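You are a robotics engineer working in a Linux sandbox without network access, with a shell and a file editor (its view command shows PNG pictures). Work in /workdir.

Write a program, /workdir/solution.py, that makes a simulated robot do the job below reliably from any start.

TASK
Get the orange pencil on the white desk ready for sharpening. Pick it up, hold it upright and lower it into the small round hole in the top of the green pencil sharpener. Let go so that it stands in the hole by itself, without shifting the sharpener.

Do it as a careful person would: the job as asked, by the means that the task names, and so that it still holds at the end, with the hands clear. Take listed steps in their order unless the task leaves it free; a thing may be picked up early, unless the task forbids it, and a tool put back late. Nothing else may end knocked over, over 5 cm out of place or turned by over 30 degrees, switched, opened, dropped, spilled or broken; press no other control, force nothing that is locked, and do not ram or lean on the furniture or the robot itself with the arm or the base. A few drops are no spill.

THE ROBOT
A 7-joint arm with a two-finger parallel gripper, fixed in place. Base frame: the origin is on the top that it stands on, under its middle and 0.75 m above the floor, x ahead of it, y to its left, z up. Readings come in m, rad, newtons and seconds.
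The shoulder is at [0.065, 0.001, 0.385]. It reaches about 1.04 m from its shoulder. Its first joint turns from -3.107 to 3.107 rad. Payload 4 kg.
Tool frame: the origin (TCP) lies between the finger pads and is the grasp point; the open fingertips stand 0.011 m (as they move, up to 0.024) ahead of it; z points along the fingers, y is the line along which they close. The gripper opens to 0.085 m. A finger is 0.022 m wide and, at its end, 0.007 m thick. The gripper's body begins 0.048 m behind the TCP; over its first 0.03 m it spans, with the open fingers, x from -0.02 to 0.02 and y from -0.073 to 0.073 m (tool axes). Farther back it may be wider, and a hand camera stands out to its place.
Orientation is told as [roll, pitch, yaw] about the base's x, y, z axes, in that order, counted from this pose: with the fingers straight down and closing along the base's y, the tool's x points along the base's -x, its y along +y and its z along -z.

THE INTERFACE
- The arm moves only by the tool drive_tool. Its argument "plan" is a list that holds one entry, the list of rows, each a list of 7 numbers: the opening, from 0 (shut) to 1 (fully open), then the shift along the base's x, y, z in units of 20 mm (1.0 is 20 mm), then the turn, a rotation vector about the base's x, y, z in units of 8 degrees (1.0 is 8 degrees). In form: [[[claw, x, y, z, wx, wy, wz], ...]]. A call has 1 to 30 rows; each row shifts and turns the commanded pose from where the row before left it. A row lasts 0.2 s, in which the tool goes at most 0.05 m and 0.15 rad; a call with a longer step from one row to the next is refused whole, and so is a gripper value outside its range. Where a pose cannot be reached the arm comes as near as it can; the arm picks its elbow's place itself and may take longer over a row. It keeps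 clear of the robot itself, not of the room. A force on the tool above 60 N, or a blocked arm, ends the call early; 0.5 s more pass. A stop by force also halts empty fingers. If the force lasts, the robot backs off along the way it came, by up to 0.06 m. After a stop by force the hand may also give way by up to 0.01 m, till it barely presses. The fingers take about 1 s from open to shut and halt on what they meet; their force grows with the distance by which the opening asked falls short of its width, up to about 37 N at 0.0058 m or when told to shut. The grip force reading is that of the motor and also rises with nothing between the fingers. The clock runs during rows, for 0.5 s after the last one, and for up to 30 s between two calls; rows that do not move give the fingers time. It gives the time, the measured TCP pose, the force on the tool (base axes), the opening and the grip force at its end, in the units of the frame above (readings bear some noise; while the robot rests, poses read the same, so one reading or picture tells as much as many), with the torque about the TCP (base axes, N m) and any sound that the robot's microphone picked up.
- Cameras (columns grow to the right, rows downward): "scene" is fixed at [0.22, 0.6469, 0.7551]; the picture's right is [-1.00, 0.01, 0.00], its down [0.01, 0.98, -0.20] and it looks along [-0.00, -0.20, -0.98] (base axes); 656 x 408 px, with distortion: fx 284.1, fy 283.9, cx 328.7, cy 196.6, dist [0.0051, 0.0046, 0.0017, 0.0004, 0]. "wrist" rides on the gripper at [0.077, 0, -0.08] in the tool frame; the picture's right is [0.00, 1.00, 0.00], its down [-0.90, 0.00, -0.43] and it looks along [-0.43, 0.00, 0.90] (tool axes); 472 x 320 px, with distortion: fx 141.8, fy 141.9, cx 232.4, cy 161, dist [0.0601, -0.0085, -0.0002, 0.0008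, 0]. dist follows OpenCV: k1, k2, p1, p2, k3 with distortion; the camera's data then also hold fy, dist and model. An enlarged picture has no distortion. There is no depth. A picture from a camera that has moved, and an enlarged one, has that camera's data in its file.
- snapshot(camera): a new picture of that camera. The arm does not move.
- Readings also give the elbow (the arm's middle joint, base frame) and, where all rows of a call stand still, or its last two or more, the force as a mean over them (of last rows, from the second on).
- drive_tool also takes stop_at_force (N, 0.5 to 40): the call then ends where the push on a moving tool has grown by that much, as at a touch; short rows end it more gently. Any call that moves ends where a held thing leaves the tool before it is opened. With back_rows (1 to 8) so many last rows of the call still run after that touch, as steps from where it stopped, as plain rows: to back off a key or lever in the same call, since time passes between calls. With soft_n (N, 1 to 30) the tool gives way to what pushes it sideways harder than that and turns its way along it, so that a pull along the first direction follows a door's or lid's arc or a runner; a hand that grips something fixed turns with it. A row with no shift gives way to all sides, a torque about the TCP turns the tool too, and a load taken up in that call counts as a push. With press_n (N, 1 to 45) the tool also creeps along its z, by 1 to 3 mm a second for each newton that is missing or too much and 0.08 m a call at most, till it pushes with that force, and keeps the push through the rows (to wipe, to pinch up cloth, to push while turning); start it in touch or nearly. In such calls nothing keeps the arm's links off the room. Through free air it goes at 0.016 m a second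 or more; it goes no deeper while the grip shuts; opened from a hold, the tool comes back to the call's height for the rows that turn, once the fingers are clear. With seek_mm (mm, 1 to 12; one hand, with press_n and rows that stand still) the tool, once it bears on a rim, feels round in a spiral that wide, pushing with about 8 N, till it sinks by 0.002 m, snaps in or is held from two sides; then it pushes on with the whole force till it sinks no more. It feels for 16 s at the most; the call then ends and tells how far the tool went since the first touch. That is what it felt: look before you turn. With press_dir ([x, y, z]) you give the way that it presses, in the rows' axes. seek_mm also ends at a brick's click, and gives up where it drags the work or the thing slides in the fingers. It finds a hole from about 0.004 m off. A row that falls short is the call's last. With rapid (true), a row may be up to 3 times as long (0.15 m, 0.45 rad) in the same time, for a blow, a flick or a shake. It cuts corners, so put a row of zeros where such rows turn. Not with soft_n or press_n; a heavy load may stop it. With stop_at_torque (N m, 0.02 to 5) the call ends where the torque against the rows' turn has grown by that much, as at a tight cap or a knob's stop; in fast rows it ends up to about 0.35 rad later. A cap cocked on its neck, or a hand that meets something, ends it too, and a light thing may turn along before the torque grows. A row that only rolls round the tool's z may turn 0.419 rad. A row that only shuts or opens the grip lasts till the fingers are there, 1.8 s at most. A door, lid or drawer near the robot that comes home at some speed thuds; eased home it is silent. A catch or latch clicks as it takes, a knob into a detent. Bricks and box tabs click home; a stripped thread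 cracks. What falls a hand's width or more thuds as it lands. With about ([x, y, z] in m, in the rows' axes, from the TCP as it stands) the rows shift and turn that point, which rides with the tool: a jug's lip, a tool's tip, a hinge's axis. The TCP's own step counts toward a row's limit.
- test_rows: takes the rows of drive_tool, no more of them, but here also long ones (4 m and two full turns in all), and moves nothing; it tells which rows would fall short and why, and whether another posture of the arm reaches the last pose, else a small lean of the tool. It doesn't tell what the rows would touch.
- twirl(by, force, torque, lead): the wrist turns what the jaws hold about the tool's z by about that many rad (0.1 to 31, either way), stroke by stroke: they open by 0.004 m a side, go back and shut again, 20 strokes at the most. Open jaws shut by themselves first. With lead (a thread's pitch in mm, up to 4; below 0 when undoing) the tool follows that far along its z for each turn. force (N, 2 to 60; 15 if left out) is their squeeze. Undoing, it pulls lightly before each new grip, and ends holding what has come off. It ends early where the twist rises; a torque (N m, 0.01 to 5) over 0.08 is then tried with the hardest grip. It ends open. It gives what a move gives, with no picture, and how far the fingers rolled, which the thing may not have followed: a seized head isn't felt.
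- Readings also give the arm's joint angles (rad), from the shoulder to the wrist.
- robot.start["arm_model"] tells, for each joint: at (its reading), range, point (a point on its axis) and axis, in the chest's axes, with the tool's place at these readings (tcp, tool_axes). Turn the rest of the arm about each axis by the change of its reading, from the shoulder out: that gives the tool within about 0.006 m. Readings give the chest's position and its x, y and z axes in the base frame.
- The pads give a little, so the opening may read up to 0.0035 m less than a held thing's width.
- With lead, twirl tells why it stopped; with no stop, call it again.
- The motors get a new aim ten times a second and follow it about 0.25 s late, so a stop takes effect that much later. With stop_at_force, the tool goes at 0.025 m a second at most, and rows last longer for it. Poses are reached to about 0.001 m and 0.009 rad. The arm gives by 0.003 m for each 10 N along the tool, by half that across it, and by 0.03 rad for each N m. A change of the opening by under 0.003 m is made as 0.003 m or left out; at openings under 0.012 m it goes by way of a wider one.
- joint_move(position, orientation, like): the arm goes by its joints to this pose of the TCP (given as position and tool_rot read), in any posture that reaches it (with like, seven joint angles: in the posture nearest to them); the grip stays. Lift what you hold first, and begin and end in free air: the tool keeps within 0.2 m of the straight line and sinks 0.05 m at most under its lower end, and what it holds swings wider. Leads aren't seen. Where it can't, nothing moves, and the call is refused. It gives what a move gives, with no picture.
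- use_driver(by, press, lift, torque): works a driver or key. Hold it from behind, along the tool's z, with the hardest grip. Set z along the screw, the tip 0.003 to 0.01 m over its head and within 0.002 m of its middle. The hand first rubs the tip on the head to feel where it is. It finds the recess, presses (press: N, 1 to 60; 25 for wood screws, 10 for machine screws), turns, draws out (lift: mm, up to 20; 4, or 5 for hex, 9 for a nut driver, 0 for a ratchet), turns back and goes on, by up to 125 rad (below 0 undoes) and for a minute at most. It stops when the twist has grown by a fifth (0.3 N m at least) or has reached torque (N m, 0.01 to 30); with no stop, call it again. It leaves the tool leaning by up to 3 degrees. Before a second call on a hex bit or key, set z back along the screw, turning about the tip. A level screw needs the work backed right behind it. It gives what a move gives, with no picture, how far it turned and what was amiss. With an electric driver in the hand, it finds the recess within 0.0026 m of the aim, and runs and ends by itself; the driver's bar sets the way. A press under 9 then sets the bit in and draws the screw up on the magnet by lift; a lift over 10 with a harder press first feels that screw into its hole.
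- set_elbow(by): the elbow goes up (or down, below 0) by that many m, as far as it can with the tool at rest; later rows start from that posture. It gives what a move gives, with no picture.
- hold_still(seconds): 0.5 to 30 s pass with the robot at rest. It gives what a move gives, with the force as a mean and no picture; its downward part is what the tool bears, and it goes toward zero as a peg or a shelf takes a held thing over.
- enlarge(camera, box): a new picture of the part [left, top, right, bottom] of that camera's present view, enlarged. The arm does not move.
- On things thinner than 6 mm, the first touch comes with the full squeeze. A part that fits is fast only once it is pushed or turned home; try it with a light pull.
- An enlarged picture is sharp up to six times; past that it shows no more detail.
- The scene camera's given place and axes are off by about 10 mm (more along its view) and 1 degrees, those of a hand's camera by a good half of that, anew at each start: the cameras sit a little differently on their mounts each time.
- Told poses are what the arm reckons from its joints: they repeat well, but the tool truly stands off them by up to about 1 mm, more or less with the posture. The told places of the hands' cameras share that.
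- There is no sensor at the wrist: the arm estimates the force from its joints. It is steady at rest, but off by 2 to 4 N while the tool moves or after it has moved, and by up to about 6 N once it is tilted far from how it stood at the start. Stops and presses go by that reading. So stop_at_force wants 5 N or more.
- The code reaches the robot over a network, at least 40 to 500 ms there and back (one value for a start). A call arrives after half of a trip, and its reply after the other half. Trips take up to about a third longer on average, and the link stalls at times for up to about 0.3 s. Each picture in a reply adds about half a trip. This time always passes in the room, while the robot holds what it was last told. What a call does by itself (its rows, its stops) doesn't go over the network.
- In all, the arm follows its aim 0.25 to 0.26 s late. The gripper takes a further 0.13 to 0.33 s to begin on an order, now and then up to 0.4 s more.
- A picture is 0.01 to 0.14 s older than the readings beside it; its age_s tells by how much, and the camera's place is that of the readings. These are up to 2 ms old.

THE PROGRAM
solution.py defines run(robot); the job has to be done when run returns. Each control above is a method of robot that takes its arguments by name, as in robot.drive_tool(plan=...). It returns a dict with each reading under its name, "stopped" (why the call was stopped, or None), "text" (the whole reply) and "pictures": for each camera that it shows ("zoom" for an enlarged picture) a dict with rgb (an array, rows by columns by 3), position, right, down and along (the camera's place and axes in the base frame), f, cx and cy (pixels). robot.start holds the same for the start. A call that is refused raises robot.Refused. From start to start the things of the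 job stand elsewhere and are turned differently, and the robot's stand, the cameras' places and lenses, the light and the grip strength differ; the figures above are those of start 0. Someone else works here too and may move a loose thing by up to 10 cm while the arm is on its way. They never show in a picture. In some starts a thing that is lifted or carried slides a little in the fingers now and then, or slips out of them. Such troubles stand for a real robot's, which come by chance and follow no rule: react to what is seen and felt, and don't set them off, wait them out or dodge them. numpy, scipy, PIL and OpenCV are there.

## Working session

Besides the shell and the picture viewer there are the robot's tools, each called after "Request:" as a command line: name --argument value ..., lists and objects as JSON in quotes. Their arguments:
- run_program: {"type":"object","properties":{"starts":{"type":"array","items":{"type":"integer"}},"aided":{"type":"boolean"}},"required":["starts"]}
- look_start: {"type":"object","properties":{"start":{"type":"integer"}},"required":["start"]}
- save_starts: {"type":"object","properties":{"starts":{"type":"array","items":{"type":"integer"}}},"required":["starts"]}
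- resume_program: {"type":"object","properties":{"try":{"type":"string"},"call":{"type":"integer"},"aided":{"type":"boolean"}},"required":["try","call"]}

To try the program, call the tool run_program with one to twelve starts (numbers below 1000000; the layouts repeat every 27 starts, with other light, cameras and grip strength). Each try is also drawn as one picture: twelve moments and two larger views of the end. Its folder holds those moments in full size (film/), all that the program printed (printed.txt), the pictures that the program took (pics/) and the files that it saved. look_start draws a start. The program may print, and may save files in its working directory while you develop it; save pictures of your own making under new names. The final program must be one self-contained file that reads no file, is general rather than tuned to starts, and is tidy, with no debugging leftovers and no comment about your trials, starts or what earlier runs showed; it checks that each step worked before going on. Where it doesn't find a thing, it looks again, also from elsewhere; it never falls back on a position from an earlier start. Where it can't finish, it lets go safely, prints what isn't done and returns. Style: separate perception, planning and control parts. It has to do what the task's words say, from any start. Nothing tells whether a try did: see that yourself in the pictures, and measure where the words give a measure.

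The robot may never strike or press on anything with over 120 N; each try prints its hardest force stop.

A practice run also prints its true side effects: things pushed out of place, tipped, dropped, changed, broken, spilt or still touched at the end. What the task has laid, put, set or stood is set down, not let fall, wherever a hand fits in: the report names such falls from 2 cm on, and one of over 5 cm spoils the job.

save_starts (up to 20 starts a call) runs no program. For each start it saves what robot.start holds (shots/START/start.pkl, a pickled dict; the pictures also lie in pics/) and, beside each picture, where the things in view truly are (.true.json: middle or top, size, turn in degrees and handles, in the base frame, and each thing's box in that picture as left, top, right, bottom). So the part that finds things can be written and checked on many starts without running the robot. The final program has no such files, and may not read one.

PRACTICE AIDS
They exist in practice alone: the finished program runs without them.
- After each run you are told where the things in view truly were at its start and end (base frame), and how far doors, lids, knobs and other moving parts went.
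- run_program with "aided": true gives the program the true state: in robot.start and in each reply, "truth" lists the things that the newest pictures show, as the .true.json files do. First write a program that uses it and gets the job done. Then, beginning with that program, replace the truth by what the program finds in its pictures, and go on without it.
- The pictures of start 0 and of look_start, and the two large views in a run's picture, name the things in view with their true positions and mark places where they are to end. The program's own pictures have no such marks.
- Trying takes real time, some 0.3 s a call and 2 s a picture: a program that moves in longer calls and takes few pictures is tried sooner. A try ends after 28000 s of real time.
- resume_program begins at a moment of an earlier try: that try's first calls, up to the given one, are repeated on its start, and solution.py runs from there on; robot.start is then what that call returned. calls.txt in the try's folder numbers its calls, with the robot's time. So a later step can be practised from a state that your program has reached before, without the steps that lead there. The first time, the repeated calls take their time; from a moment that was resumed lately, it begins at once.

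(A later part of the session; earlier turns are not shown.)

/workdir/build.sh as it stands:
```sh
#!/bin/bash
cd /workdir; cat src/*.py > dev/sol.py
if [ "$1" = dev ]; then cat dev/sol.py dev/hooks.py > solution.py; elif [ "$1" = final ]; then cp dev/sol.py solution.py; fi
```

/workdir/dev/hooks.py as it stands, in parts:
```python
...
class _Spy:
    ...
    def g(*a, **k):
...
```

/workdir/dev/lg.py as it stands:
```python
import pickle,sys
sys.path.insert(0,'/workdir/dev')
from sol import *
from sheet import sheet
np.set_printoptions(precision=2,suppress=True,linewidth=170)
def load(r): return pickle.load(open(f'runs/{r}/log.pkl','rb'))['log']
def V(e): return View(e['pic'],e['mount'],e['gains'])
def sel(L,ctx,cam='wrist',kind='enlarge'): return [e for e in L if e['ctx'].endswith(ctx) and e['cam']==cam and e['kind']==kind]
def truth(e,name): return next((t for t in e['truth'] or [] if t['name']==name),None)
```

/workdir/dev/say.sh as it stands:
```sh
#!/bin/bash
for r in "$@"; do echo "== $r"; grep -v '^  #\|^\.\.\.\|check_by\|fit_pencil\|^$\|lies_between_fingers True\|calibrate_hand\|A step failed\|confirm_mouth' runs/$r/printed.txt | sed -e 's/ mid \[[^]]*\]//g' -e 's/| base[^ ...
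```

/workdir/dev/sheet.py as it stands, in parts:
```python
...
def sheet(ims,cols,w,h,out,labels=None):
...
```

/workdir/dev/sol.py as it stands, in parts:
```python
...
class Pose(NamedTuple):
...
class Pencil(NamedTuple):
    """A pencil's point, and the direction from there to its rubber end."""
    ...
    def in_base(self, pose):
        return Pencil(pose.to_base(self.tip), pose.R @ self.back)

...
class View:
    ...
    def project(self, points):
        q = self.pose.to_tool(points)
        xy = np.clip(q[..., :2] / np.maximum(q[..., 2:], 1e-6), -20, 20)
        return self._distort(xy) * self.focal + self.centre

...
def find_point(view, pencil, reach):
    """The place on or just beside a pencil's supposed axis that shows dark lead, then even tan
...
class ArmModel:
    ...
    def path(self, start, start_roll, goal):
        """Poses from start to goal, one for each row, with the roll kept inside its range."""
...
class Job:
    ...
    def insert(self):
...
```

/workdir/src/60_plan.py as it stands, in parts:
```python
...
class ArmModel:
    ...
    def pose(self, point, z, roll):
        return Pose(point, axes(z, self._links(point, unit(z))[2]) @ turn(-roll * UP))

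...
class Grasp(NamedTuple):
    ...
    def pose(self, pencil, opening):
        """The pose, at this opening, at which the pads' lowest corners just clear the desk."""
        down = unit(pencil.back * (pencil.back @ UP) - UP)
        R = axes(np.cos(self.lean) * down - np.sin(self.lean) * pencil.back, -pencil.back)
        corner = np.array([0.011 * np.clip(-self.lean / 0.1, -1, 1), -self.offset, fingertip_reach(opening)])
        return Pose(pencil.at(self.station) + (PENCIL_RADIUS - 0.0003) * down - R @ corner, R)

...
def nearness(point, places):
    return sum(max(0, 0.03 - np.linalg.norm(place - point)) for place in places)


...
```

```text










































































































































































































































































































SUMMARY None

start 118: the program ran to its end; ended at 135 s after 128 calls; force stops 0; side effects: none; picture: runs/017_start118/film.png
truly, at the start (base frame, m): pencil middle [0.319, 0.661, 0.004], turned 136.0 degrees; sharpener hole top [0.194, 0.336, 0.085], turned 45.0 degrees; sharpener crank middle [0.153, 0.294, 0.122], turned to 0.0 degrees (shut 0.0, open 360.0); pencil sharpener middle [0.194, 0.336, 0.063], turned -135.0 degrees; shavings drawer middle [0.169, 0.362, 0.028], slid to 0.0 (shut 0.0, open 0.052); eraser middle [0.283, 0.566, 0.006], turned -115.0 degrees
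truly, at the end (base frame, m): pencil middle [0.197, 0.345, 0.17], turned -110.0 degrees; sharpener hole top [0.194, 0.336, 0.085], turned 45.0 degrees; sharpener crank middle [0.153, 0.294, 0.122], turned to -0.0 degrees (shut 0.0, open 360.0); pencil sharpener middle [0.194, 0.336, 0.063], turned -135.0 degrees; shavings drawer middle [0.169, 0.362, 0.028], slid to 0.0 (shut 0.0, open 0.052); banded card bundle middle [0.525, 0.429, 0.025], turned -143.0 degrees; banded card bundle middle [0.501, 0.461, 0.025], turned -143.0 degrees; banded card bundle middle [0.477, 0.493, 0.025], turned -143.0 degrees; card tray middle [0.502, 0.46, 0.025], turned -143.0 degrees; banded card bundle middle [0.453, 0.525, 0.025], turned -143.0 degrees
truly, parts that move: sharpener crank turns from 0 (shut) to 360 (open) degrees: 0 at the start, 0 to 0 on the way, -0 at the end; shavings drawer slides from 0 (shut) to 52 (open) mm: 0 at the start, 0 to 0 on the way, 0 at the end






































































































































































































































































































































































































































































































































































































































































































































































































































































































































































































































































































































































































































































































































































































































































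
















































































































































































































































































































































































































































































































































































































































































































































































































































































































































































































































































































SUMMARY None

start 119: the program ran to its end; ended at 125 s after 116 calls; force stops 0; side effects: none; picture: runs/017_start119/film.png
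truly, at the start (base frame, m): pencil middle [0.307, 0.676, 0.004], turned 154.0 degrees; sharpener hole top [0.194, 0.336, 0.085], turned 45.0 degrees; paper floor lamp middle [0.446, -0.191, 0.105], turned -45.0 degrees; pencil sharpener middle [0.194, 0.336, 0.063], turned -135.0 degrees
truly, at the end (base frame, m): pencil middle [0.193, 0.347, 0.17], turned -81.0 degrees; sharpener hole top [0.194, 0.336, 0.085], turned 45.0 degrees; sharpener crank middle [0.153, 0.294, 0.122], turned to -0.0 degrees (shut 0.0, open 360.0); pencil sharpener middle [0.194, 0.336, 0.063], turned -135.0 degrees; shavings drawer middle [0.169, 0.362, 0.028], slid to 0.0 (shut 0.0, open 0.052); eraser middle [0.283, 0.566, 0.006], turned -115.0 degrees
truly, parts that move: sharpener crank turns from 0 (shut) to 360 (open) degrees: 0 at the start, 0 to 0 on the way, -0 at the end; shavings drawer slides from 0 (shut) to 52 (open) mm: 0 at the start, 0 to 0 on the way, 0 at the end; desk left drawer slides from 0 (shut) to 320 (open) mm: 0 at the start, 0 to 0 on the way, 0 at the end






















































































































































































































































































































































































































































































































































































































































































































































































































































































































































































































































































































































































































































































































































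
































































































































































































































































































































































































































































































































































































































































































































































































































































































































































































































































































































































































































SUMMARY None

start 120: the program ran to its end; ended at 109 s after 116 calls; force stops 0; side effects: none; picture: runs/017_start120/film.png
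truly, at the start (base frame, m): pencil middle [0.404, 0.591, 0.004], turned -116.0 degrees; sharpener hole top [0.23, 0.371, 0.085], turned 45.0 degrees; sharpener crank middle [0.188, 0.33, 0.122], turned to 0.0 degrees (shut 0.0, open 360.0); pencil sharpener middle [0.23, 0.371, 0.063], turned -135.0 degrees; shavings drawer middle [0.204, 0.397, 0.028], slid to 0.0 (shut 0.0, open 0.052); eraser middle [0.318, 0.601, 0.006], turned -115.0 degrees; banded card bundle middle [0.488, 0.561, 0.025], turned -143.0 degrees; banded card bundle middle [0.512, 0.529, 0.025], turned -143.0 degrees; banded card bundle middle [0.536, 0.497, 0.025], turned -143.0 degrees; card tray middle [0.537, 0.495, 0.025], turned -143.0 degrees; banded card bundle middle [0.56, 0.465, 0.025], turned -143.0 degrees; paper carton lid middle [0.548, 0.789, 0.342], turned -135.0 degrees; paper carton middle [0.548, 0.789, 0.258], turned -135.0 degrees; desk left drawer middle [0.376, 0.641, -0.079], slid to 0.0 (shut 0.0, open 0.32); studded box lid middle [0.56, 0.786, 0.142], turned -135.0 degrees
truly, at the end (base frame, m): pencil middle [0.229, 0.383, 0.17], turned -86.0 degrees; sharpener hole top [0.23, 0.371, 0.085], turned 45.0 degrees; sharpener crank middle [0.188, 0.33, 0.122], turned to -0.0 degrees (shut 0.0, open 360.0); pencil sharpener middle [0.23, 0.371, 0.063], turned -135.0 degrees; shavings drawer middle [0.204, 0.397, 0.028], slid to 0.0 (shut 0.0, open 0.052); eraser middle [0.318, 0.601, 0.006], turned -115.0 degrees
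truly, parts that move: sharpener crank turns from 0 (shut) to 360 (open) degrees: 0 at the start, 0 to 0 on the way, -0 at the end; shavings drawer slides from 0 (shut) to 52 (open) mm: 0 at the start, 0 to 0 on the way, 0 at the end; desk left drawer slides from 0 (shut) to 320 (open) mm: 0 at the start, 0 to 0 on the way, 0 at the end












































































































































































































































































































































































































































































































































































































































































































































































































































































































































































































































































































































































































































































































































































































































































































































































































































































































































































































































































































































































































































































































































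










































































































































































































































































































































































































































SUMMARY None

start 121: the program ran to its end; ended at 134 s after 105 calls; force stops 0; side effects: none; picture: runs/017_start121/film.png
truly, at the start (base frame, m): pencil middle [0.44, 0.495, 0.004], turned -66.0 degrees; sharpener hole top [0.265, 0.407, 0.085], turned 45.0 degrees; paper floor lamp middle [0.516, -0.12, 0.105], turned -45.0 degrees; sharpener crank middle [0.223, 0.365, 0.122], turned to 0.0 degrees (shut 0.0, open 360.0); pencil sharpener middle [0.265, 0.407, 0.063], turned -135.0 degrees
truly, at the end (base frame, m): pencil middle [0.267, 0.407, 0.171], turned 128.0 degrees; sharpener hole top [0.265, 0.407, 0.085], turned 45.0 degrees; sharpener crank middle [0.223, 0.365, 0.122], turned to 0.0 degrees (shut 0.0, open 360.0); pencil sharpener middle [0.265, 0.407, 0.063], turned -135.0 degrees; shavings drawer middle [0.239, 0.432, 0.028], slid to 0.0 (shut 0.0, open 0.052); eraser middle [0.353, 0.636, 0.006], turned -115.0 degrees
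truly, parts that move: sharpener crank turns from 0 (shut) to 360 (open) degrees: 0 at the start, 0 to 0 on the way, 0 at the end; shavings drawer slides from 0 (shut) to 52 (open) mm: 0 at the start, 0 to 0 on the way, 0 at the end; desk right drawer slides from 0 (shut) to 320 (open) mm: 0 at the start, 0 to 0 on the way, 0 at the end












































































































































































































































































































































































































































































































































































































































































































































































































































































































































































































































































































































































































































































































































































































































































































































































































































































































































































































































































































































































































































































































































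










































































































































































































































































































































































































































SUMMARY None

start 122: the program ran to its end; ended at 120 s after 126 calls; force stops 0; side effects: none; picture: runs/017_start122/film.png
truly, at the start (base frame, m): pencil middle [0.426, 0.409, 0.004], turned -83.0 degrees; sharpener hole top [0.265, 0.336, 0.085], turned 45.0 degrees; sharpener crank middle [0.223, 0.294, 0.122], turned to 0.0 degrees (shut 0.0, open 360.0); pencil sharpener middle [0.265, 0.336, 0.063], turned -135.0 degrees; shavings drawer middle [0.239, 0.362, 0.028], slid to 0.0 (shut 0.0, open 0.052)
truly, at the end (base frame, m): pencil middle [0.262, 0.331, 0.171], turned 57.0 degrees; sharpener hole top [0.265, 0.336, 0.085], turned 45.0 degrees; sharpener crank middle [0.223, 0.294, 0.122], turned to 0.0 degrees (shut 0.0, open 360.0); pencil sharpener middle [0.265, 0.336, 0.063], turned -135.0 degrees; shavings drawer middle [0.239, 0.362, 0.028], slid to -0.0 (shut 0.0, open 0.052); banded card bundle middle [0.596, 0.429, 0.025], turned -143.0 degrees; banded card bundle middle [0.571, 0.461, 0.025], turned -143.0 degrees; banded card bundle middle [0.547, 0.493, 0.025], turned -143.0 degrees; card tray middle [0.573, 0.46, 0.025], turned -143.0 degrees
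truly, parts that move: sharpener crank turns from 0 (shut) to 360 (open) degrees: 0 at the start, 0 to 0 on the way, 0 at the end; shavings drawer slides from 0 (shut) to 52 (open) mm: 0 at the start, 0 to 0 on the way, -0 at the end





















































































































































































































































































































































































































































































































































































































































































































































































































































































































































































































































































































































































































































































































































































































































































































































































































































































































































































































































































































































































































































































































































































































































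

































































































































































































































































































































SUMMARY None

start 123: the program ran to its end; ended at 105 s after 108 calls; force stops 0; side effects: none; picture: runs/017_start123/film.png
truly, at the start (base frame, m): pencil middle [0.298, 0.699, 0.004], turned -45.0 degrees; sharpener hole top [0.23, 0.371, 0.085], turned 45.0 degrees; pencil sharpener middle [0.23, 0.371, 0.063], turned -135.0 degrees; shavings drawer middle [0.204, 0.397, 0.028], slid to 0.0 (shut 0.0, open 0.052); banded card bundle middle [0.56, 0.465, 0.025], turned -143.0 degrees; banded card bundle middle [0.536, 0.497, 0.025], turned -143.0 degrees; paper floor lamp middle [0.481, -0.155, 0.105], turned -45.0 degrees; card tray middle [0.537, 0.495, 0.025], turned -143.0 degrees; banded card bundle middle [0.512, 0.529, 0.025], turned -143.0 degrees; banded card bundle middle [0.488, 0.561, 0.025], turned -143.0 degrees
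truly, at the end (base frame, m): pencil middle [0.223, 0.371, 0.171], turned 7.0 degrees; sharpener hole top [0.23, 0.371, 0.085], turned 45.0 degrees; sharpener crank middle [0.188, 0.33, 0.122], turned to -0.0 degrees (shut 0.0, open 360.0); pencil sharpener middle [0.23, 0.371, 0.063], turned -135.0 degrees; shavings drawer middle [0.204, 0.397, 0.028], slid to 0.0 (shut 0.0, open 0.052); eraser middle [0.318, 0.601, 0.006], turned -115.0 degrees
truly, parts that move: shavings drawer slides from 0 (shut) to 52 (open) mm: 0 at the start, 0 to 0 on the way, 0 at the end; sharpener crank turns from 0 (shut) to 360 (open) degrees: 0 at the start, 0 to 0 on the way, -0 at the end; desk left drawer slides from 0 (shut) to 320 (open) mm: 0 at the start, 0 to 0 on the way, 0 at the end




































































































































































































































































































































































































































































































































































































































































































































































































































































































































































































































































































































































































































































































































































































































































































































































































































































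


















































































































































































































































































































































































































































































































































































































































































































































































































































































































SUMMARY None
```

```bash
cd /workdir && dev/say.sh 017_start115 017_start114; grep -h 'stopped in' runs/017_start11[45]/printed.txt | grep '#' | cut -c1-330; grep -h 'check_by_wrist' runs/017_*/printed.txt | sort | uniq -c | sort -rn | head -50 | cut -c1-50 | paste - - - -
```

```text
== 017_start115
* calibrate mount [  3.6   3.2   8.8   1.5   0.3 -12.9] mouth [195.2 335.2 125.5]
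* find_pencil tip [449.6 392.4   3.7] back [-947.   321.1    0. ]
* plan_grasp st 0.080 lean 15 w 0.028 off 0.000 gap 0.0293
* plan_grasp st 0.080 lean 15 w 0.028 off 0.000 gap 0.0293
* lies_between_fingers False
* plan_grasp st 0.080 lean 15 w 0.028 off 0.000 gap 0.0313
* plan_grasp st 0.080 lean 15 w 0.028 off 0.000 gap 0.0275
* approach tip [501.2 345.7   3.7] back [-946.6  322.4    0. ]
* pick held tip [70.9 -0.5 42.8] back [-964.5    5.5 -263.9] | tip-mouth [309.9  10.2 -91.2] 
* plan_side az-45 -61 scene az-45 87
* measure_hold held tip [69.4 -0.9 39.5] back [-962.6   10.3 -270.6] | tip-mouth [ 2.9  0.  32.3] 
* measure_hold held tip [69.4 -0.5 39. ] back [-964.5    6.  -264.1] | tip-mouth [ 0.2 -0.7 20.5] 
* TROUBLE in ['insert'] stopped in row 3: the force on the tool changed by as much as was asked; the commanded pose now lies on the row's line, as far along as the tool got
* TROUBLE in ['insert', 'measure_hold'] the pencil's point does not show
* lay_down 
* find_pencil tip [307.9 399.    3.7] back [-751.7  659.5   -0. ]
* plan_grasp st 0.090 lean 22 w 0.028 off 0.000 gap 0.0250
* plan_grasp st 0.090 lean 22 w 0.028 off 0.000 gap 0.0250
* approach tip [307.1 399.5   3.7] back [-751.7  659.5   -0. ]
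* pick held tip [76.7  0.  56.2] back [-926.    -0.3 -377.4] | tip-mouth [113.8  61.3 -91.2] 
* plan_side az-45 -61 scene az-45 87
* measure_hold held tip [76.6 -0.1 54.4] back [-920.     0.6 -391.9] | tip-mouth [ 1.6 -0.4 30.5] 
* measure_hold held tip [77.  -0.2 54.9] back [-919.4    1.6 -393.3] | tip-mouth [-0.8  0.6 19.5] 
* measure_hold held tip [77.  -0.  54.7] back [-920.7   -0.6 -390.2] | tip-mouth [-0.4 -0.3 20.4] 
* stands_in_hole True
The pencil stands in the sharpener.
SUMMARY ['stopped in row 3: the force on the tool chang', "the pencil's point does not show"]
== 017_start114
* calibrate mount [ 3.1 -2.6 13.6  0.6 -6.1 -7. ] mouth [264.7 336.7 125.5]
* find_pencil tip [419.7 618.7   3.7] back [-570.   821.7    0. ]
* plan_grasp st 0.040 lean 0 w 0.085 off 0.035 gap 0.0028
* plan_grasp st 0.040 lean 0 w 0.085 off 0.035 gap 0.0028
* lies_between_fingers False
* plan_grasp st 0.040 lean 0 w 0.085 off 0.035 gap 0.0005
* plan_grasp st 0.030 lean 0 w 0.085 off 0.035 gap 0.0096
* approach tip [477.1 550.4   3.7] back [-572.   820.2    0. ]
* pick held tip [28.5 -0.7 20.7] back [-999.7   24.4   -0.1] | tip-mouth [183.9 196.2 -92.4] 
* TROUBLE in ['lay_down'] stopped in row 9: the held thing left the tool; the commanded pose is now the measured one
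* find_pencil tip [502.4 562.4   3.7] back [-907.1 -421.     0. ]
* plan_grasp st 0.130 lean 15 w 0.020 off 0.000 gap 0.0083
* plan_grasp st 0.130 lean 15 w 0.020 off 0.000 gap 0.0083
* approach tip [500.9 561.    3.7] back [-907.7 -419.6    0. ]
* TROUBLE in ['pick'] stopped in row 5: the held thing left the tool; the commanded pose is now the measured one
* find_pencil tip [500.5 562.1   3.7] back [-902.4 -430.9    0. ]
* plan_grasp st 0.080 lean 15 w 0.028 off 0.000 gap 0.0152
* plan_grasp st 0.080 lean 15 w 0.028 off 0.000 gap 0.0152
* approach tip [498.3 561.1   3.7] back [-902.4 -430.9    0. ]
* pick held tip [70.4 -0.2 42.5] back [-965.9    3.  -259. ] | tip-mouth [236.3 225.4 -91.8] 
* plan_side az-45 109 scene az-45 53
* measure_hold held tip [70.6  1.4 42.1] back [-968.1  -16.3 -250.2] | tip-mouth [ 1.1  1.2 29. ] 
* measure_hold held tip [70.8  1.3 41.8] back [-968.   -15.7 -250.6] | tip-mouth [-0.4 -0.4 20.1] 
* stands_in_hole True
The pencil stands in the sharpener.
SUMMARY ['stopped in row 9: the held thing left the too', 'stopped in row 5: the held thing left the too']
  #118 ['lay_down'] rows 9 t 125.1 p [405.2 513.7 180.7] F [0.6, 1.2, -0.6] w 0.0000/17 q [0.83, 0.96, -0.33, 1.1, 0.31, 1.11, -0.58] model [1.13, 1.08, -0.4] stopped in row 9: the held thing left the tool; the commanded pose is now the measured one 
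  #164 ['pick'] rows 5 t 173.8 p [386.2 508.6  56.2] F [-0.2, 1.6, -1.3] w 0.0000/20 q [1.12, 1.0, 0.06, 1.52, 0.28, 0.42, -0.9] model [1.53, 0.43, -1.01] stopped in row 5: the held thing left the tool; the commanded pose is now the measured one 
  #119 ['insert'] rows 9 t 108.4 p [213.8 329.8 198.9] F [3.5, 0.8, 1.6] w 0.0064/32 q [0.52, 1.12, 0.02, 1.61, -0.77, 1.61, -0.29] model [1.61, 1.6, -0.3] stopped in row 3: the force on the tool changed by as much as was asked; the commanded pose now lies on the row's line, as far along as the tool got 
      1 * check_by_wrist [0.6 0.2 0.1]	      1 * check_by_wrist [0.6 0.1 0.1]	      1 * check_by_wrist [-0.5  0.2 -0.9]	      1 * check_by_wrist [-0.4  0.2 -0.9]
      1 * check_by_wrist [-0.3 -0.1  0.3]	      1 * check_by_wrist [-0.2 -0.3  0. ]	      1 * check_by_wrist [-0.2 -0.2 -0. ]	      1 * check_by_wrist [-0.2 -0.1 -0.3]
      1 * check_by_wrist [-0.1 -0.4  0. ]	      1 * check_by_wrist [-0.1 -0.2  0. ]	      1 * check_by_wrist [-0.1  0.2 -0.1]	      1 * check_by_wrist [-0.1  0.1 -0. ]
      1 * check_by_wrist [-0.   0.5 -0.6]	      1 * check_by_wrist [-0.   0.4 -0. ]	      1 * check_by_wrist [ 0.7  0.8 -0.4]	      1 * check_by_wrist [ 0.4 -0.2  0.1]
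      1 * check_by_wrist [ 0.4  1.2 -0.3]	      1 * check_by_wrist [ 0.3  0.5 -0. ]	      1 * check_by_wrist [ 0.2  0.6 -0.3]	      1 * check_by_wrist [ 0.2  0.5 -0.2]
      1 * check_by_wrist [ 0.1 -0.8  0.2]	      1 * check_by_wrist [ 0.1 -0.4  0.1]	      1 * check_by_wrist [ 0.1 -0.3 -0.4]	      1 * check_by_wrist [ 0.1 -0.2 -0.2]
      1 * check_by_wrist [ 0.1 -0.1 -0.2]	      1 * check_by_wrist [ 0. -0.  0.]	      1 * check_by_wrist [ 0.   0.4 -0.4]	      1 * check_by_wrist [ 0.   0.2 -0. ]
```

View /workdir/runs/017_start115/film.png

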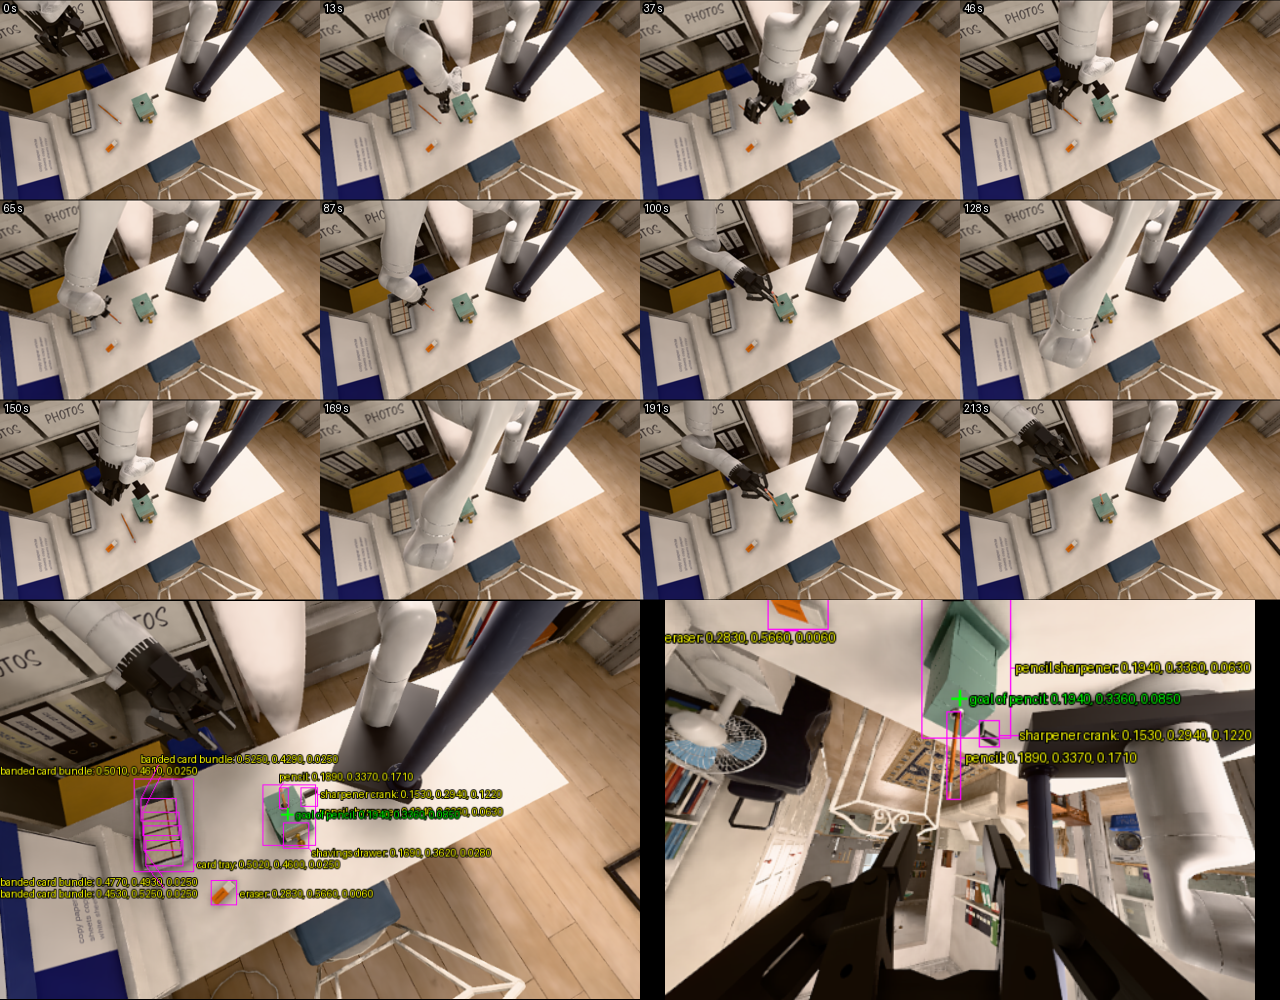

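```bash
cd /workdir && grep -A9 '#115 \|#116 ' runs/017_start115/printed.txt | grep '#' | cut -c1-170 | head -12; python - <<'E'
import sys; sys.path.insert(0,'dev')
from lg import *
L=load('017_start115'); ims=[];lab=[]
for e in L:
    if 108<e['n']<126 and e['kind']=='enlarge':
        im=e['pic']['rgb'].copy(); g=Pencil(*e['held']).in_base(Pose(*e['pose'])); v=V(e)
        cv2.circle(im,tuple(v.project(g.tip).round().astype(int)),3,(0,255,0),1); ims.append(im); lab.append(e['n'])
        if e['cam']=='wrist':
            t=find_point(v,g,.035); print(e['n'],None if t is None else 1000*(t-g.tip))
sheet(ims,3,500,340,'dev/o.png',lab)
E
for r in runs/01[67]_*; do grep "\['insert'\] rows" $r/printed.txt | sed -e 's/.*F \(\[[^]]*\]\).*/\1/' | tr '\n' ' '; echo; done
```

```text
112 [0.18 0.55 1.6 ]
116 [-0.12 -0.36  0.  ]
122 None
[0.8, 2.0, 5.5] [1.5, 1.8, 4.9] [1.2, 2.1, 4.6] 
[0.4, 0.9, 0.0] [0.7, -0.1, -0.3] [2.5, -0.2, 0.6] 
[-2.3, 1.1, 2.9] [-2.9, 0.8, 1.3] [-3.0, 1.3, 2.2] 
[2.7, 1.3, 2.5] [1.9, 2.0, 2.9] [1.0, 1.5, 1.3] 
[0.1, 1.1, 0.4] [1.2, -1.7, 1.6] [-0.6, -2.4, 0.4] 
[2.5, 0.5, -2.0] [2.8, 1.5, -1.2] [3.7, -0.8, -1.3] 
[-0.8, 0.4, 1.4] [0.4, 1.1, 0.6] [-1.5, -0.9, 1.4] 
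[-2.5, 0.6, 1.5] [-1.9, 1.0, 1.8] [-3.3, 0.3, 0.3] 
[-0.6, 1.4, 2.4] [-0.8, 1.6, 2.7] [-1.2, -0.2, 3.4] 
[0.0, 0.5, 0.8] [-1.6, 1.0, 0.3] [-1.7, 0.1, 0.6] 
[2.0, -0.4, 0.3] [0.3, 1.1, 1.5] [2.1, 0.1, 0.8] 

[-2.0, -0.7, -4.0] [-0.1, -3.2, -4.8] [-0.4, -1.2, -3.9] 
[1.1, 2.5, -0.5] [-0.1, 2.2, -0.5] [1.0, 2.4, -0.9] 
[-2.6, 3.1, 0.5] [-2.9, 2.7, 1.4] [-1.4, 3.1, 0.9] 
[3.5, 1.3, 1.7] [3.5, 0.8, 1.6] [3.1, 1.6, 0.6] [2.7, 1.0, 0.8] [2.3, 1.6, 0.8] 
[0.7, 1.3, 1.3] [0.6, 1.9, 1.1] [1.1, 1.4, 1.0] 
[-1.6, -4.1, 1.8] [-1.0, -2.3, 2.3] [-0.7, -3.6, 1.9] 
[0.4, 1.0, 2.8] [0.6, 2.6, 3.5] [1.3, 2.2, 3.9] 
[0.1, 1.2, 0.1] [-0.5, -0.8, -0.8] [-0.8, -0.7, -2.0] 
[2.8, -4.5, 3.3] [2.2, -4.5, 3.1] [0.3, -3.9, 3.0] 
[1.3, 0.3, 1.2] [0.5, -0.4, 0.2] [1.0, 0.8, 0.8] 
[0.6, -1.1, 1.1] [0.3, -1.3, 0.7] [0.3, -0.7, 0.9] 
[1.5, -0.3, 1.6] [1.4, -0.3, 2.4] [1.4, -0.1, 2.5] 
```

View /workdir/dev/o.png

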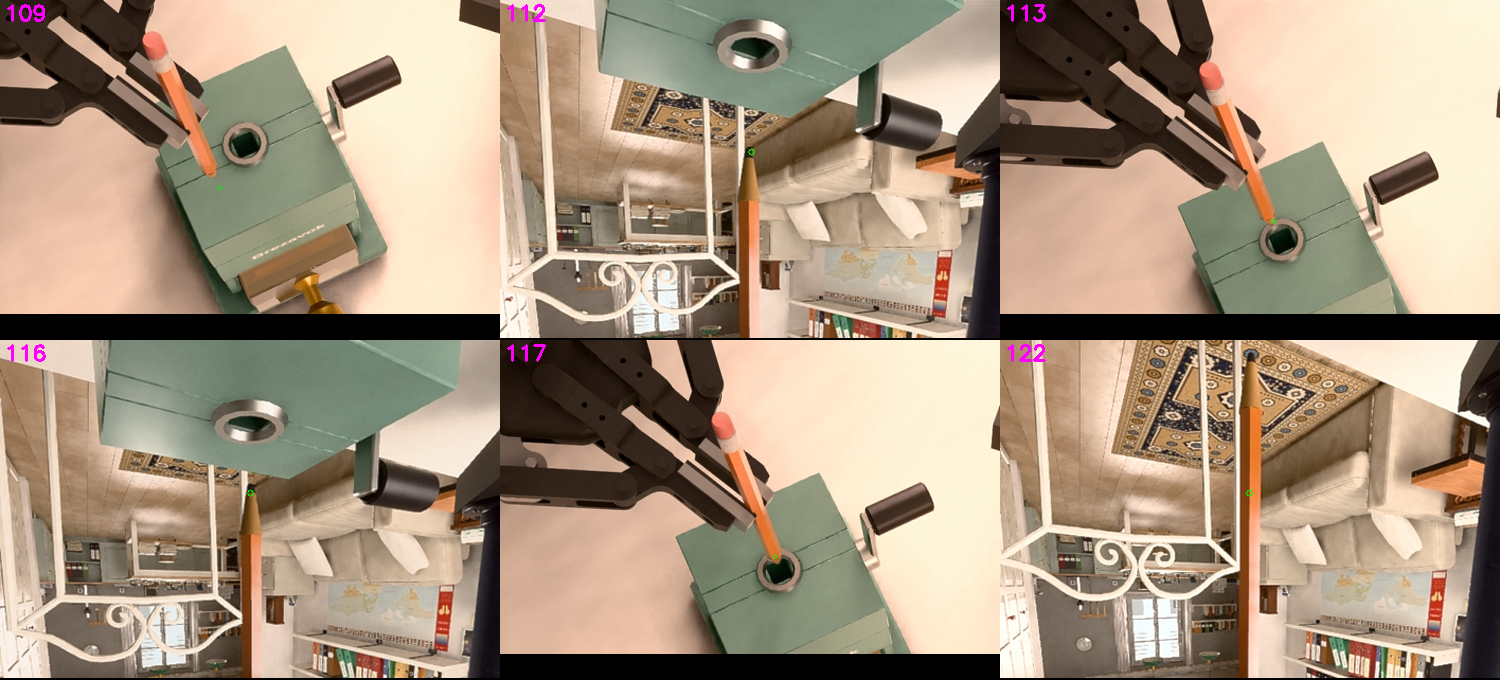

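```bash
cd /workdir && cat dev/resume.py; grep -l "'find_sharpener'\] rows" runs/01[67]_*/printed.txt; sed -n '148,154p' runs/016_start111/calls.txt | cut -c1-150
```

```text
# usage: resume.py RUN [extra.py]  -> solution.py that goes on from a call of RUN with its calibration
import sys,pickle,subprocess,numpy as np
D=pickle.load(open(f'runs/{sys.argv[1]}/log.pkl','rb'))
e=[e for e in D['log'] if e['cam']=='wrist' and e['ctx']=='survey'][0]
def plain(x):
    if isinstance(x,dict): return {k:plain(v) for k,v in x.items()}
    return np.asarray(x).tolist()
subprocess.run(['./build.sh','dev'])
open('solution.py','a').write(f'''
_init2 = Job.__init__
def _i2(s, robot):
    st = dict(robot.start); st['arm_model'] = {plain(D['start']['arm_model'])!r}; st['chest position'] = {plain(D['start']['chest position'])!r}
    st['pictures'] = {{c: robot._r.snapshot(camera=c)['pictures'][c] for c in ('scene', 'wrist')}}
    robot.start = st
    _init2(s, robot)
    s.arm.opening = st['grip_width']; s.wrist.mount = np.array({e['mount'].tolist()}); s.wrist.gains = np.array({e['gains'].tolist()}); s.mouth = np.array({e['mouth'].tolist()}); s.calibrated = True
Job.__init__ = _i2
''' + (open(sys.argv[2]).read() if len(sys.argv)>2 else ''))
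runs/017_start115/printed.txt
runs/017_start120/printed.txt
148 197.4 s snapshot
149 198.0 s enlarge
150 201.1 s drive_tool
151 202.8 s drive_tool
152 204.0 s drive_tool
153 206.3 s drive_tool
154 206.7 s snapshot
```

Request:
run_program --starts '[57,78]'

```text
start 57: the program ran to its end; ended at 165 s after 118 calls; force stops 0; side effects: none; picture: runs/018_start57/film.png
truly, at the start (base frame, m): pencil middle [0.44, 0.609, 0.004], turned -130.0 degrees; sharpener hole top [0.265, 0.407, 0.085], turned 45.0 degrees; paper floor lamp middle [0.516, -0.12, 0.105], turned -45.0 degrees; pencil sharpener middle [0.265, 0.407, 0.063], turned -135.0 degrees; banded card bundle middle [0.596, 0.5, 0.025], turned -143.0 degrees; banded card bundle middle [0.571, 0.532, 0.025], turned -143.0 degrees; card tray middle [0.573, 0.53, 0.025], turned -143.0 degrees
truly, at the end (base frame, m): pencil middle [0.264, 0.418, 0.17], turned -86.0 degrees; sharpener hole top [0.265, 0.407, 0.085], turned 45.0 degrees; sharpener crank middle [0.223, 0.365, 0.122], turned to -0.0 degrees (shut 0.0, open 360.0); pencil sharpener middle [0.265, 0.407, 0.063], turned -135.0 degrees; shavings drawer middle [0.239, 0.432, 0.028], slid to 0.0 (shut 0.0, open 0.052); eraser middle [0.353, 0.636, 0.006], turned -115.0 degrees
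truly, parts that move: sharpener crank turns from 0 (shut) to 360 (open) degrees: 0 at the start, 0 to 0 on the way, -0 at the end; shavings drawer slides from 0 (shut) to 52 (open) mm: 0 at the start, 0 to 0 on the way, 0 at the end; desk left drawer slides from 0 (shut) to 320 (open) mm: 0 at the start, 0 to 0 on the way, 0 at the end












































































































































































































































































































































































































































































































































































































































































































































































































































































































































































































































































































































































































































































































































































































































































































































































































































































































































































































































































































































































































































































































































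










































































































































































































































































































































































































































SUMMARY None

start 78: the program ran to its end; ended at 150 s after 142 calls; force stops 0; side effects: none; picture: runs/018_start78/film.png
truly, at the start (base frame, m): pencil middle [0.368, 0.653, 0.004], turned -29.0 degrees; sharpener hole top [0.23, 0.371, 0.085], turned 45.0 degrees; sharpener crank middle [0.188, 0.33, 0.122], turned to 0.0 degrees (shut 0.0, open 360.0); pencil sharpener middle [0.23, 0.371, 0.063], turned -135.0 degrees; shavings drawer middle [0.204, 0.397, 0.028], slid to 0.0 (shut 0.0, open 0.052)
truly, at the end (base frame, m): pencil middle [0.229, 0.365, 0.171], turned 87.0 degrees; sharpener hole top [0.23, 0.371, 0.085], turned 45.0 degrees; sharpener crank middle [0.188, 0.33, 0.122], turned to 0.0 degrees (shut 0.0, open 360.0); pencil sharpener middle [0.23, 0.371, 0.063], turned -135.0 degrees; shavings drawer middle [0.204, 0.397, 0.028], slid to -0.0 (shut 0.0, open 0.052); banded card bundle middle [0.512, 0.529, 0.025], turned -143.0 degrees; card tray middle [0.537, 0.495, 0.025], turned -143.0 degrees; banded card bundle middle [0.488, 0.561, 0.025], turned -143.0 degrees
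truly, parts that move: sharpener crank turns from 0 (shut) to 360 (open) degrees: 0 at the start, 0 to 0 on the way, 0 at the end; shavings drawer slides from 0 (shut) to 52 (open) mm: 0 at the start, 0 to 0 on the way, -0 at the end





















































































































































































































































































































































































































































































































































































































































































































































































































































































































































































































































































































































































































































































































































































































































































































































































































































































































































































































































































































































































































































































































































































































































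

































































































































































































































































































































SUMMARY None
```

```bash
cd /workdir; for r in 017_start115 017_start120 018_start57 018_start78; do echo $r; grep "'find_sharpener'\] rows" runs/$r/printed.txt | cut -c1-150;  python - $r <<'E'
import sys; sys.path.insert(0,'dev')
from lg import *
print([(e['n'],e['cam'][0],e['kind'][0]) for e in load(sys.argv[1]) if e['ctx'].startswith('find_sharpener')])
E
done; echo "Job.ATTEMPTS = 2" > dev/x.py; python dev/resume.py 016_start111 dev/x.py
```

```text
017_start115
  #3 ['find_sharpener'] rows -1 t 2.0 p [442.8 271.9 364.2] F [0.1, 1.1, 0.4] w 0.0852/0 q [0.6, 0.42, -0.02, 1.46, 0.01, 1.26, 2.52] model [1.46, 1.2
  #4 ['find_sharpener'] rows 9 t 4.3 p [401.2 241.5 379.8] F [0.6, -0.6, 0.6] w 0.0852/0 q [0.69, 0.1, 0.09, 1.89, -0.02, 0.86, 1.64] model [1.89, 0.8
  #6 ['find_sharpener'] rows 8 t 6.6 p [401.3 241.9 380.1] F [0.3, 0.4, 1.2] w 0.0852/0 q [0.73, 0.1, 0.14, 1.89, -0.03, 0.87, 0.84] model [1.88, 0.87
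[(1, 's', 's'), (2, 's', 'e'), (5, 'w', 's'), (7, 'w', 's'), (8, 'w', 'e')]
017_start120
  #2 ['find_sharpener'] rows 6 t 2.0 p [255.9 370.4 380.6] F [-1.2, 1.4, -1.7] w 0.0852/0 q [0.98, 0.1, -0.11, 1.88, 0.01, 0.86, 1.61] model [1.88, 0.
[(1, 's', 's'), (3, 'w', 's'), (4, 'w', 'e')]
018_start57
  #2 ['find_sharpener'] rows -1 t 3.0 p [474.2 222.  324.9] F [0.3, -1.9, -3.5] w 0.0851/0 q [0.46, 0.45, -0.04, 1.54, 0.02, 1.15, 2.63] model [1.54, 
  #3 ['find_sharpener'] rows 10 t 5.9 p [428.6 196.7 380.4] F [1.7, -2.9, -4.3] w 0.0851/0 q [0.57, 0.09, 0.1, 1.89, -0.03, 0.86, 1.64] model [1.88, 0
  #5 ['find_sharpener'] rows 8 t 9.2 p [429.1 196.7 380.5] F [0.4, -1.2, -3.1] w 0.0851/0 q [0.62, 0.1, 0.15, 1.89, -0.03, 0.87, 0.84] model [1.88, 0.
[(1, 's', 's'), (4, 'w', 's'), (6, 'w', 's'), (7, 'w', 'e')]
018_start78
  #2 ['find_sharpener'] rows 4 t 1.7 p [ 59.7 419.3 380.2] F [0.5, -0.4, 0.0] w 0.0851/0 q [1.45, 0.1, -0.12, 1.88, 0.01, 0.86, 1.6] model [1.89, 0.86
[(1, 's', 's'), (3, 'w', 's'), (4, 'w', 'e')]
```

Request:
resume_program --try "016_start111" --call 152

```text
start 111: the program ran to its end; ended at 321 s after 115 calls; force stops 0; side effects: pencil was dropped, not set down; picture: runs/019_start111/film.png
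truly, at the start (base frame, m): pencil middle [0.44, 0.609, 0.004], turned -130.0 degrees; sharpener hole top [0.265, 0.407, 0.085], turned 45.0 degrees; paper floor lamp middle [0.516, -0.12, 0.105], turned -45.0 degrees; sharpener crank middle [0.223, 0.365, 0.122], turned to 0.0 degrees (shut 0.0, open 360.0)
truly, at the end (base frame, m): sharpener hole top [0.265, 0.407, 0.085], turned 45.0 degrees; sharpener crank middle [0.223, 0.365, 0.122], turned to 0.0 degrees (shut 0.0, open 360.0); pencil sharpener middle [0.265, 0.407, 0.063], turned -135.0 degrees; shavings drawer middle [0.239, 0.432, 0.028], slid to 0.0 (shut 0.0, open 0.052)
truly, parts that move: sharpener crank turns from 0 (shut) to 360 (open) degrees: 0 at the start, 0 to 0 on the way, 0 at the end; shavings drawer slides from 0 (shut) to 52 (open) mm: 0 at the start, 0 to 0 on the way, 0 at the end


































































































































































































































































































































































































































































































































































































































































































































































































































































































































































































































































































































































































































































































































































































































































































































































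
































































































































































































































































































































































































































































































































































































































































































































































































































































































































































SUMMARY ['the pencil was not found', 'the pencil was not found']
```

```bash
cd /workdir && ./build.sh final && python - <<'E'
import ast,re,collections
s=open('solution.py').read(); t=ast.parse(s)
words=collections.Counter(re.findall(r'[A-Za-z_]\w*',re.sub(r'""".*?"""|#.*?\n','\n',s,flags=re.S)))
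names=set()
for n in ast.walk(t):
    if isinstance(n,(ast.FunctionDef,ast.ClassDef)): names.add(n.name)
    if isinstance(n,(ast.Import,ast.ImportFrom)): names|={a.asname or a.name for a in n.names}
    if isinstance(n,ast.Name) and isinstance(n.ctx,ast.Store): names.add(n.id)
    if isinstance(n,ast.Attribute) and isinstance(n.ctx,ast.Store): names.add(n.attr)
print('used once:',[n for n in names if words[n]<2])
for f in ast.walk(t):
    if isinstance(f,ast.FunctionDef):
        loads={n.id for n in ast.walk(f) if isinstance(n,ast.Name) and isinstance(n.ctx,ast.Load)}
        st={n.id for n in ast.walk(f) if isinstance(n,ast.Name) and isinstance(n.ctx,ast.Store)}|{a.arg for a in f.args.args}
        u=st-loads-{'_','self'}
        if u: print(f.name,u)
print(len(s.splitlines()),'lines; long:',[i+1 for i,l in enumerate(s.splitlines()) if len(l)>120])
E
grep -n -i 'open(\|pickle\|truth\|print(\|debug\|trial\|TODO\|sleep' solution.py; grep -n 'nearness' solution.py; grep -n '#' solution.py | grep -v '# ---' | cut -c1-150
```

```text
used once: []
stereo_points {'score'}
1440 lines; long: []
1427:                    print("The pencil stands in the sharpener.")
1430:                print(f"A step failed: {fault}.")
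1436:        print("Not done: the pencil is not standing in the sharpener.")
561:    nearness = np.arange(step, 1 / closest, step)
562:    scores = np.zeros((len(nearness), len(rows)))
563:    for score, near in zip(scores, nearness):
569:    best = np.clip(scores.argmax(axis=0), 1, len(nearness) - 2)
571:    rival = np.where(np.abs(np.arange(len(nearness))[:, None] - best) > 4, scores, -1).max(axis=0)
572:    near = nearness[best] + step * np.clip((after - before) / (4 * peak - 2 * (before + after) + 1e-6), -0.5, 0.5)
785:def nearness(point, places):
805:                + 20 * abs(station - 0.085) + 20 * model.strain(pose) + 100 * nearness(pose.p, failed)
842:                + 3 * abs(station - PENCIL_LENGTH / 2) + 30 * nearness(pose.p, failed))
19:# Sizes of the things, in m. The desk top is the plane z = 0.
22:LEAD_LENGTH = 0.003                      # ahead of the wooden point, from which lengths are measured
23:PAINT_FROM, PAINT_TO = 0.014, 0.149      # the painted barrel
26:SHARPENER_TOP = 0.085                    # side of its top face
27:RING_RADII = (0.0115, 0.0105)            # the metal ring round the hole, at its foot and its top
30:HOVER = 0.03                             # of the carried pencil's point over the sharpener
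32:# The hand, in the tool frame.
37:FINGERS_DOWN = np.diag([-1.0, 1.0, -1.0])      # the orientation from which roll, pitch and yaw count
45:# Geometry
133:# Perception: cameras and colours
233:# Perception: the sharpener
330:# Perception: the pencil
533:# Perception: the things around
586:# Planning
593:    TALL, TALL_MARGIN = 0.16, 0.012      # a tall thing may stand on a wider, featureless one
768:    station: float      # how far from the point the pads take it
769:    lean: float         # how far the fingers slant toward the point
771:    offset: float       # of the hand from the pencil, along the tool's y: closing draws it away
914:# Control
1080:        self.mouth = None           # the middle of the hole, level with the sharpener's top
1083:        self.scene_ring = None      # the scene camera's last sighting of the mouth
1084:        self.scene_marks = []       # other points that it saw and whose places are known
1085:        self.failed = []            # places where a grasp did not work
1087:        self.held = None            # the pencil in the tool frame
1088:        self.insertions = 0         # tried with the present hold
1089:        self.may_stand = False      # the pencil left the fingers at the hole
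1091:    # -- moving --
1118:    # -- finding the sharpener --
1177:    # -- finding the pencil --
1213:    # -- picking up --
1224:            with suppress(Trouble):     # a touch only ends that part of the way in
1275:        # A finger that has to draw the pencil along does so in small steps, so as not to ride over
1276:        # it. The fingertips sink as they close, and the hand rises in step.
1301:        with suppress(Trouble):     # a touch ends the way down
1306:    # -- inserting --
1335:        if trace is None:           # it may have slid as far as its rubber
1387:    # -- the whole job --
```

```bash
cd /workdir && python - <<'E'
p='src/60_plan.py'; s=open(p).read()
s=s.replace('''def nearness(point, places):
''','''def overlap(point, places):
    """How far a point reaches into the neighbourhoods of these places."""
''').replace("nearness(pose.p, failed)","overlap(pose.p, failed)")
open(p,'w').write(s)
E
./build.sh final && python -c "import solution; print('ok')" && grep -c overlap solution.py && cp solution.py dev/final_v1.py && tail -25 solution.py
```

```text
ok
3
        if self.insertions >= 2 or not fit_to_insert(self.held, self.station):
            self.lay_down()
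            return False
        self.insert()
        return self.stands_in_hole()

    def run(self):
        faults = (Trouble, self.robot.Refused)
        for _ in range(self.ATTEMPTS):
            try:
                if self.attempt():
                    print("The pencil stands in the sharpener.")
                    return
            except faults as fault:
                print(f"A step failed: {fault}.")
                with suppress(*faults):
                    self.back_off()
        if self.held is not None:
            with suppress(*faults):
                self.lay_down()
        print("Not done: the pencil is not standing in the sharpener.")


def run(robot):
    Job(robot).run()
```

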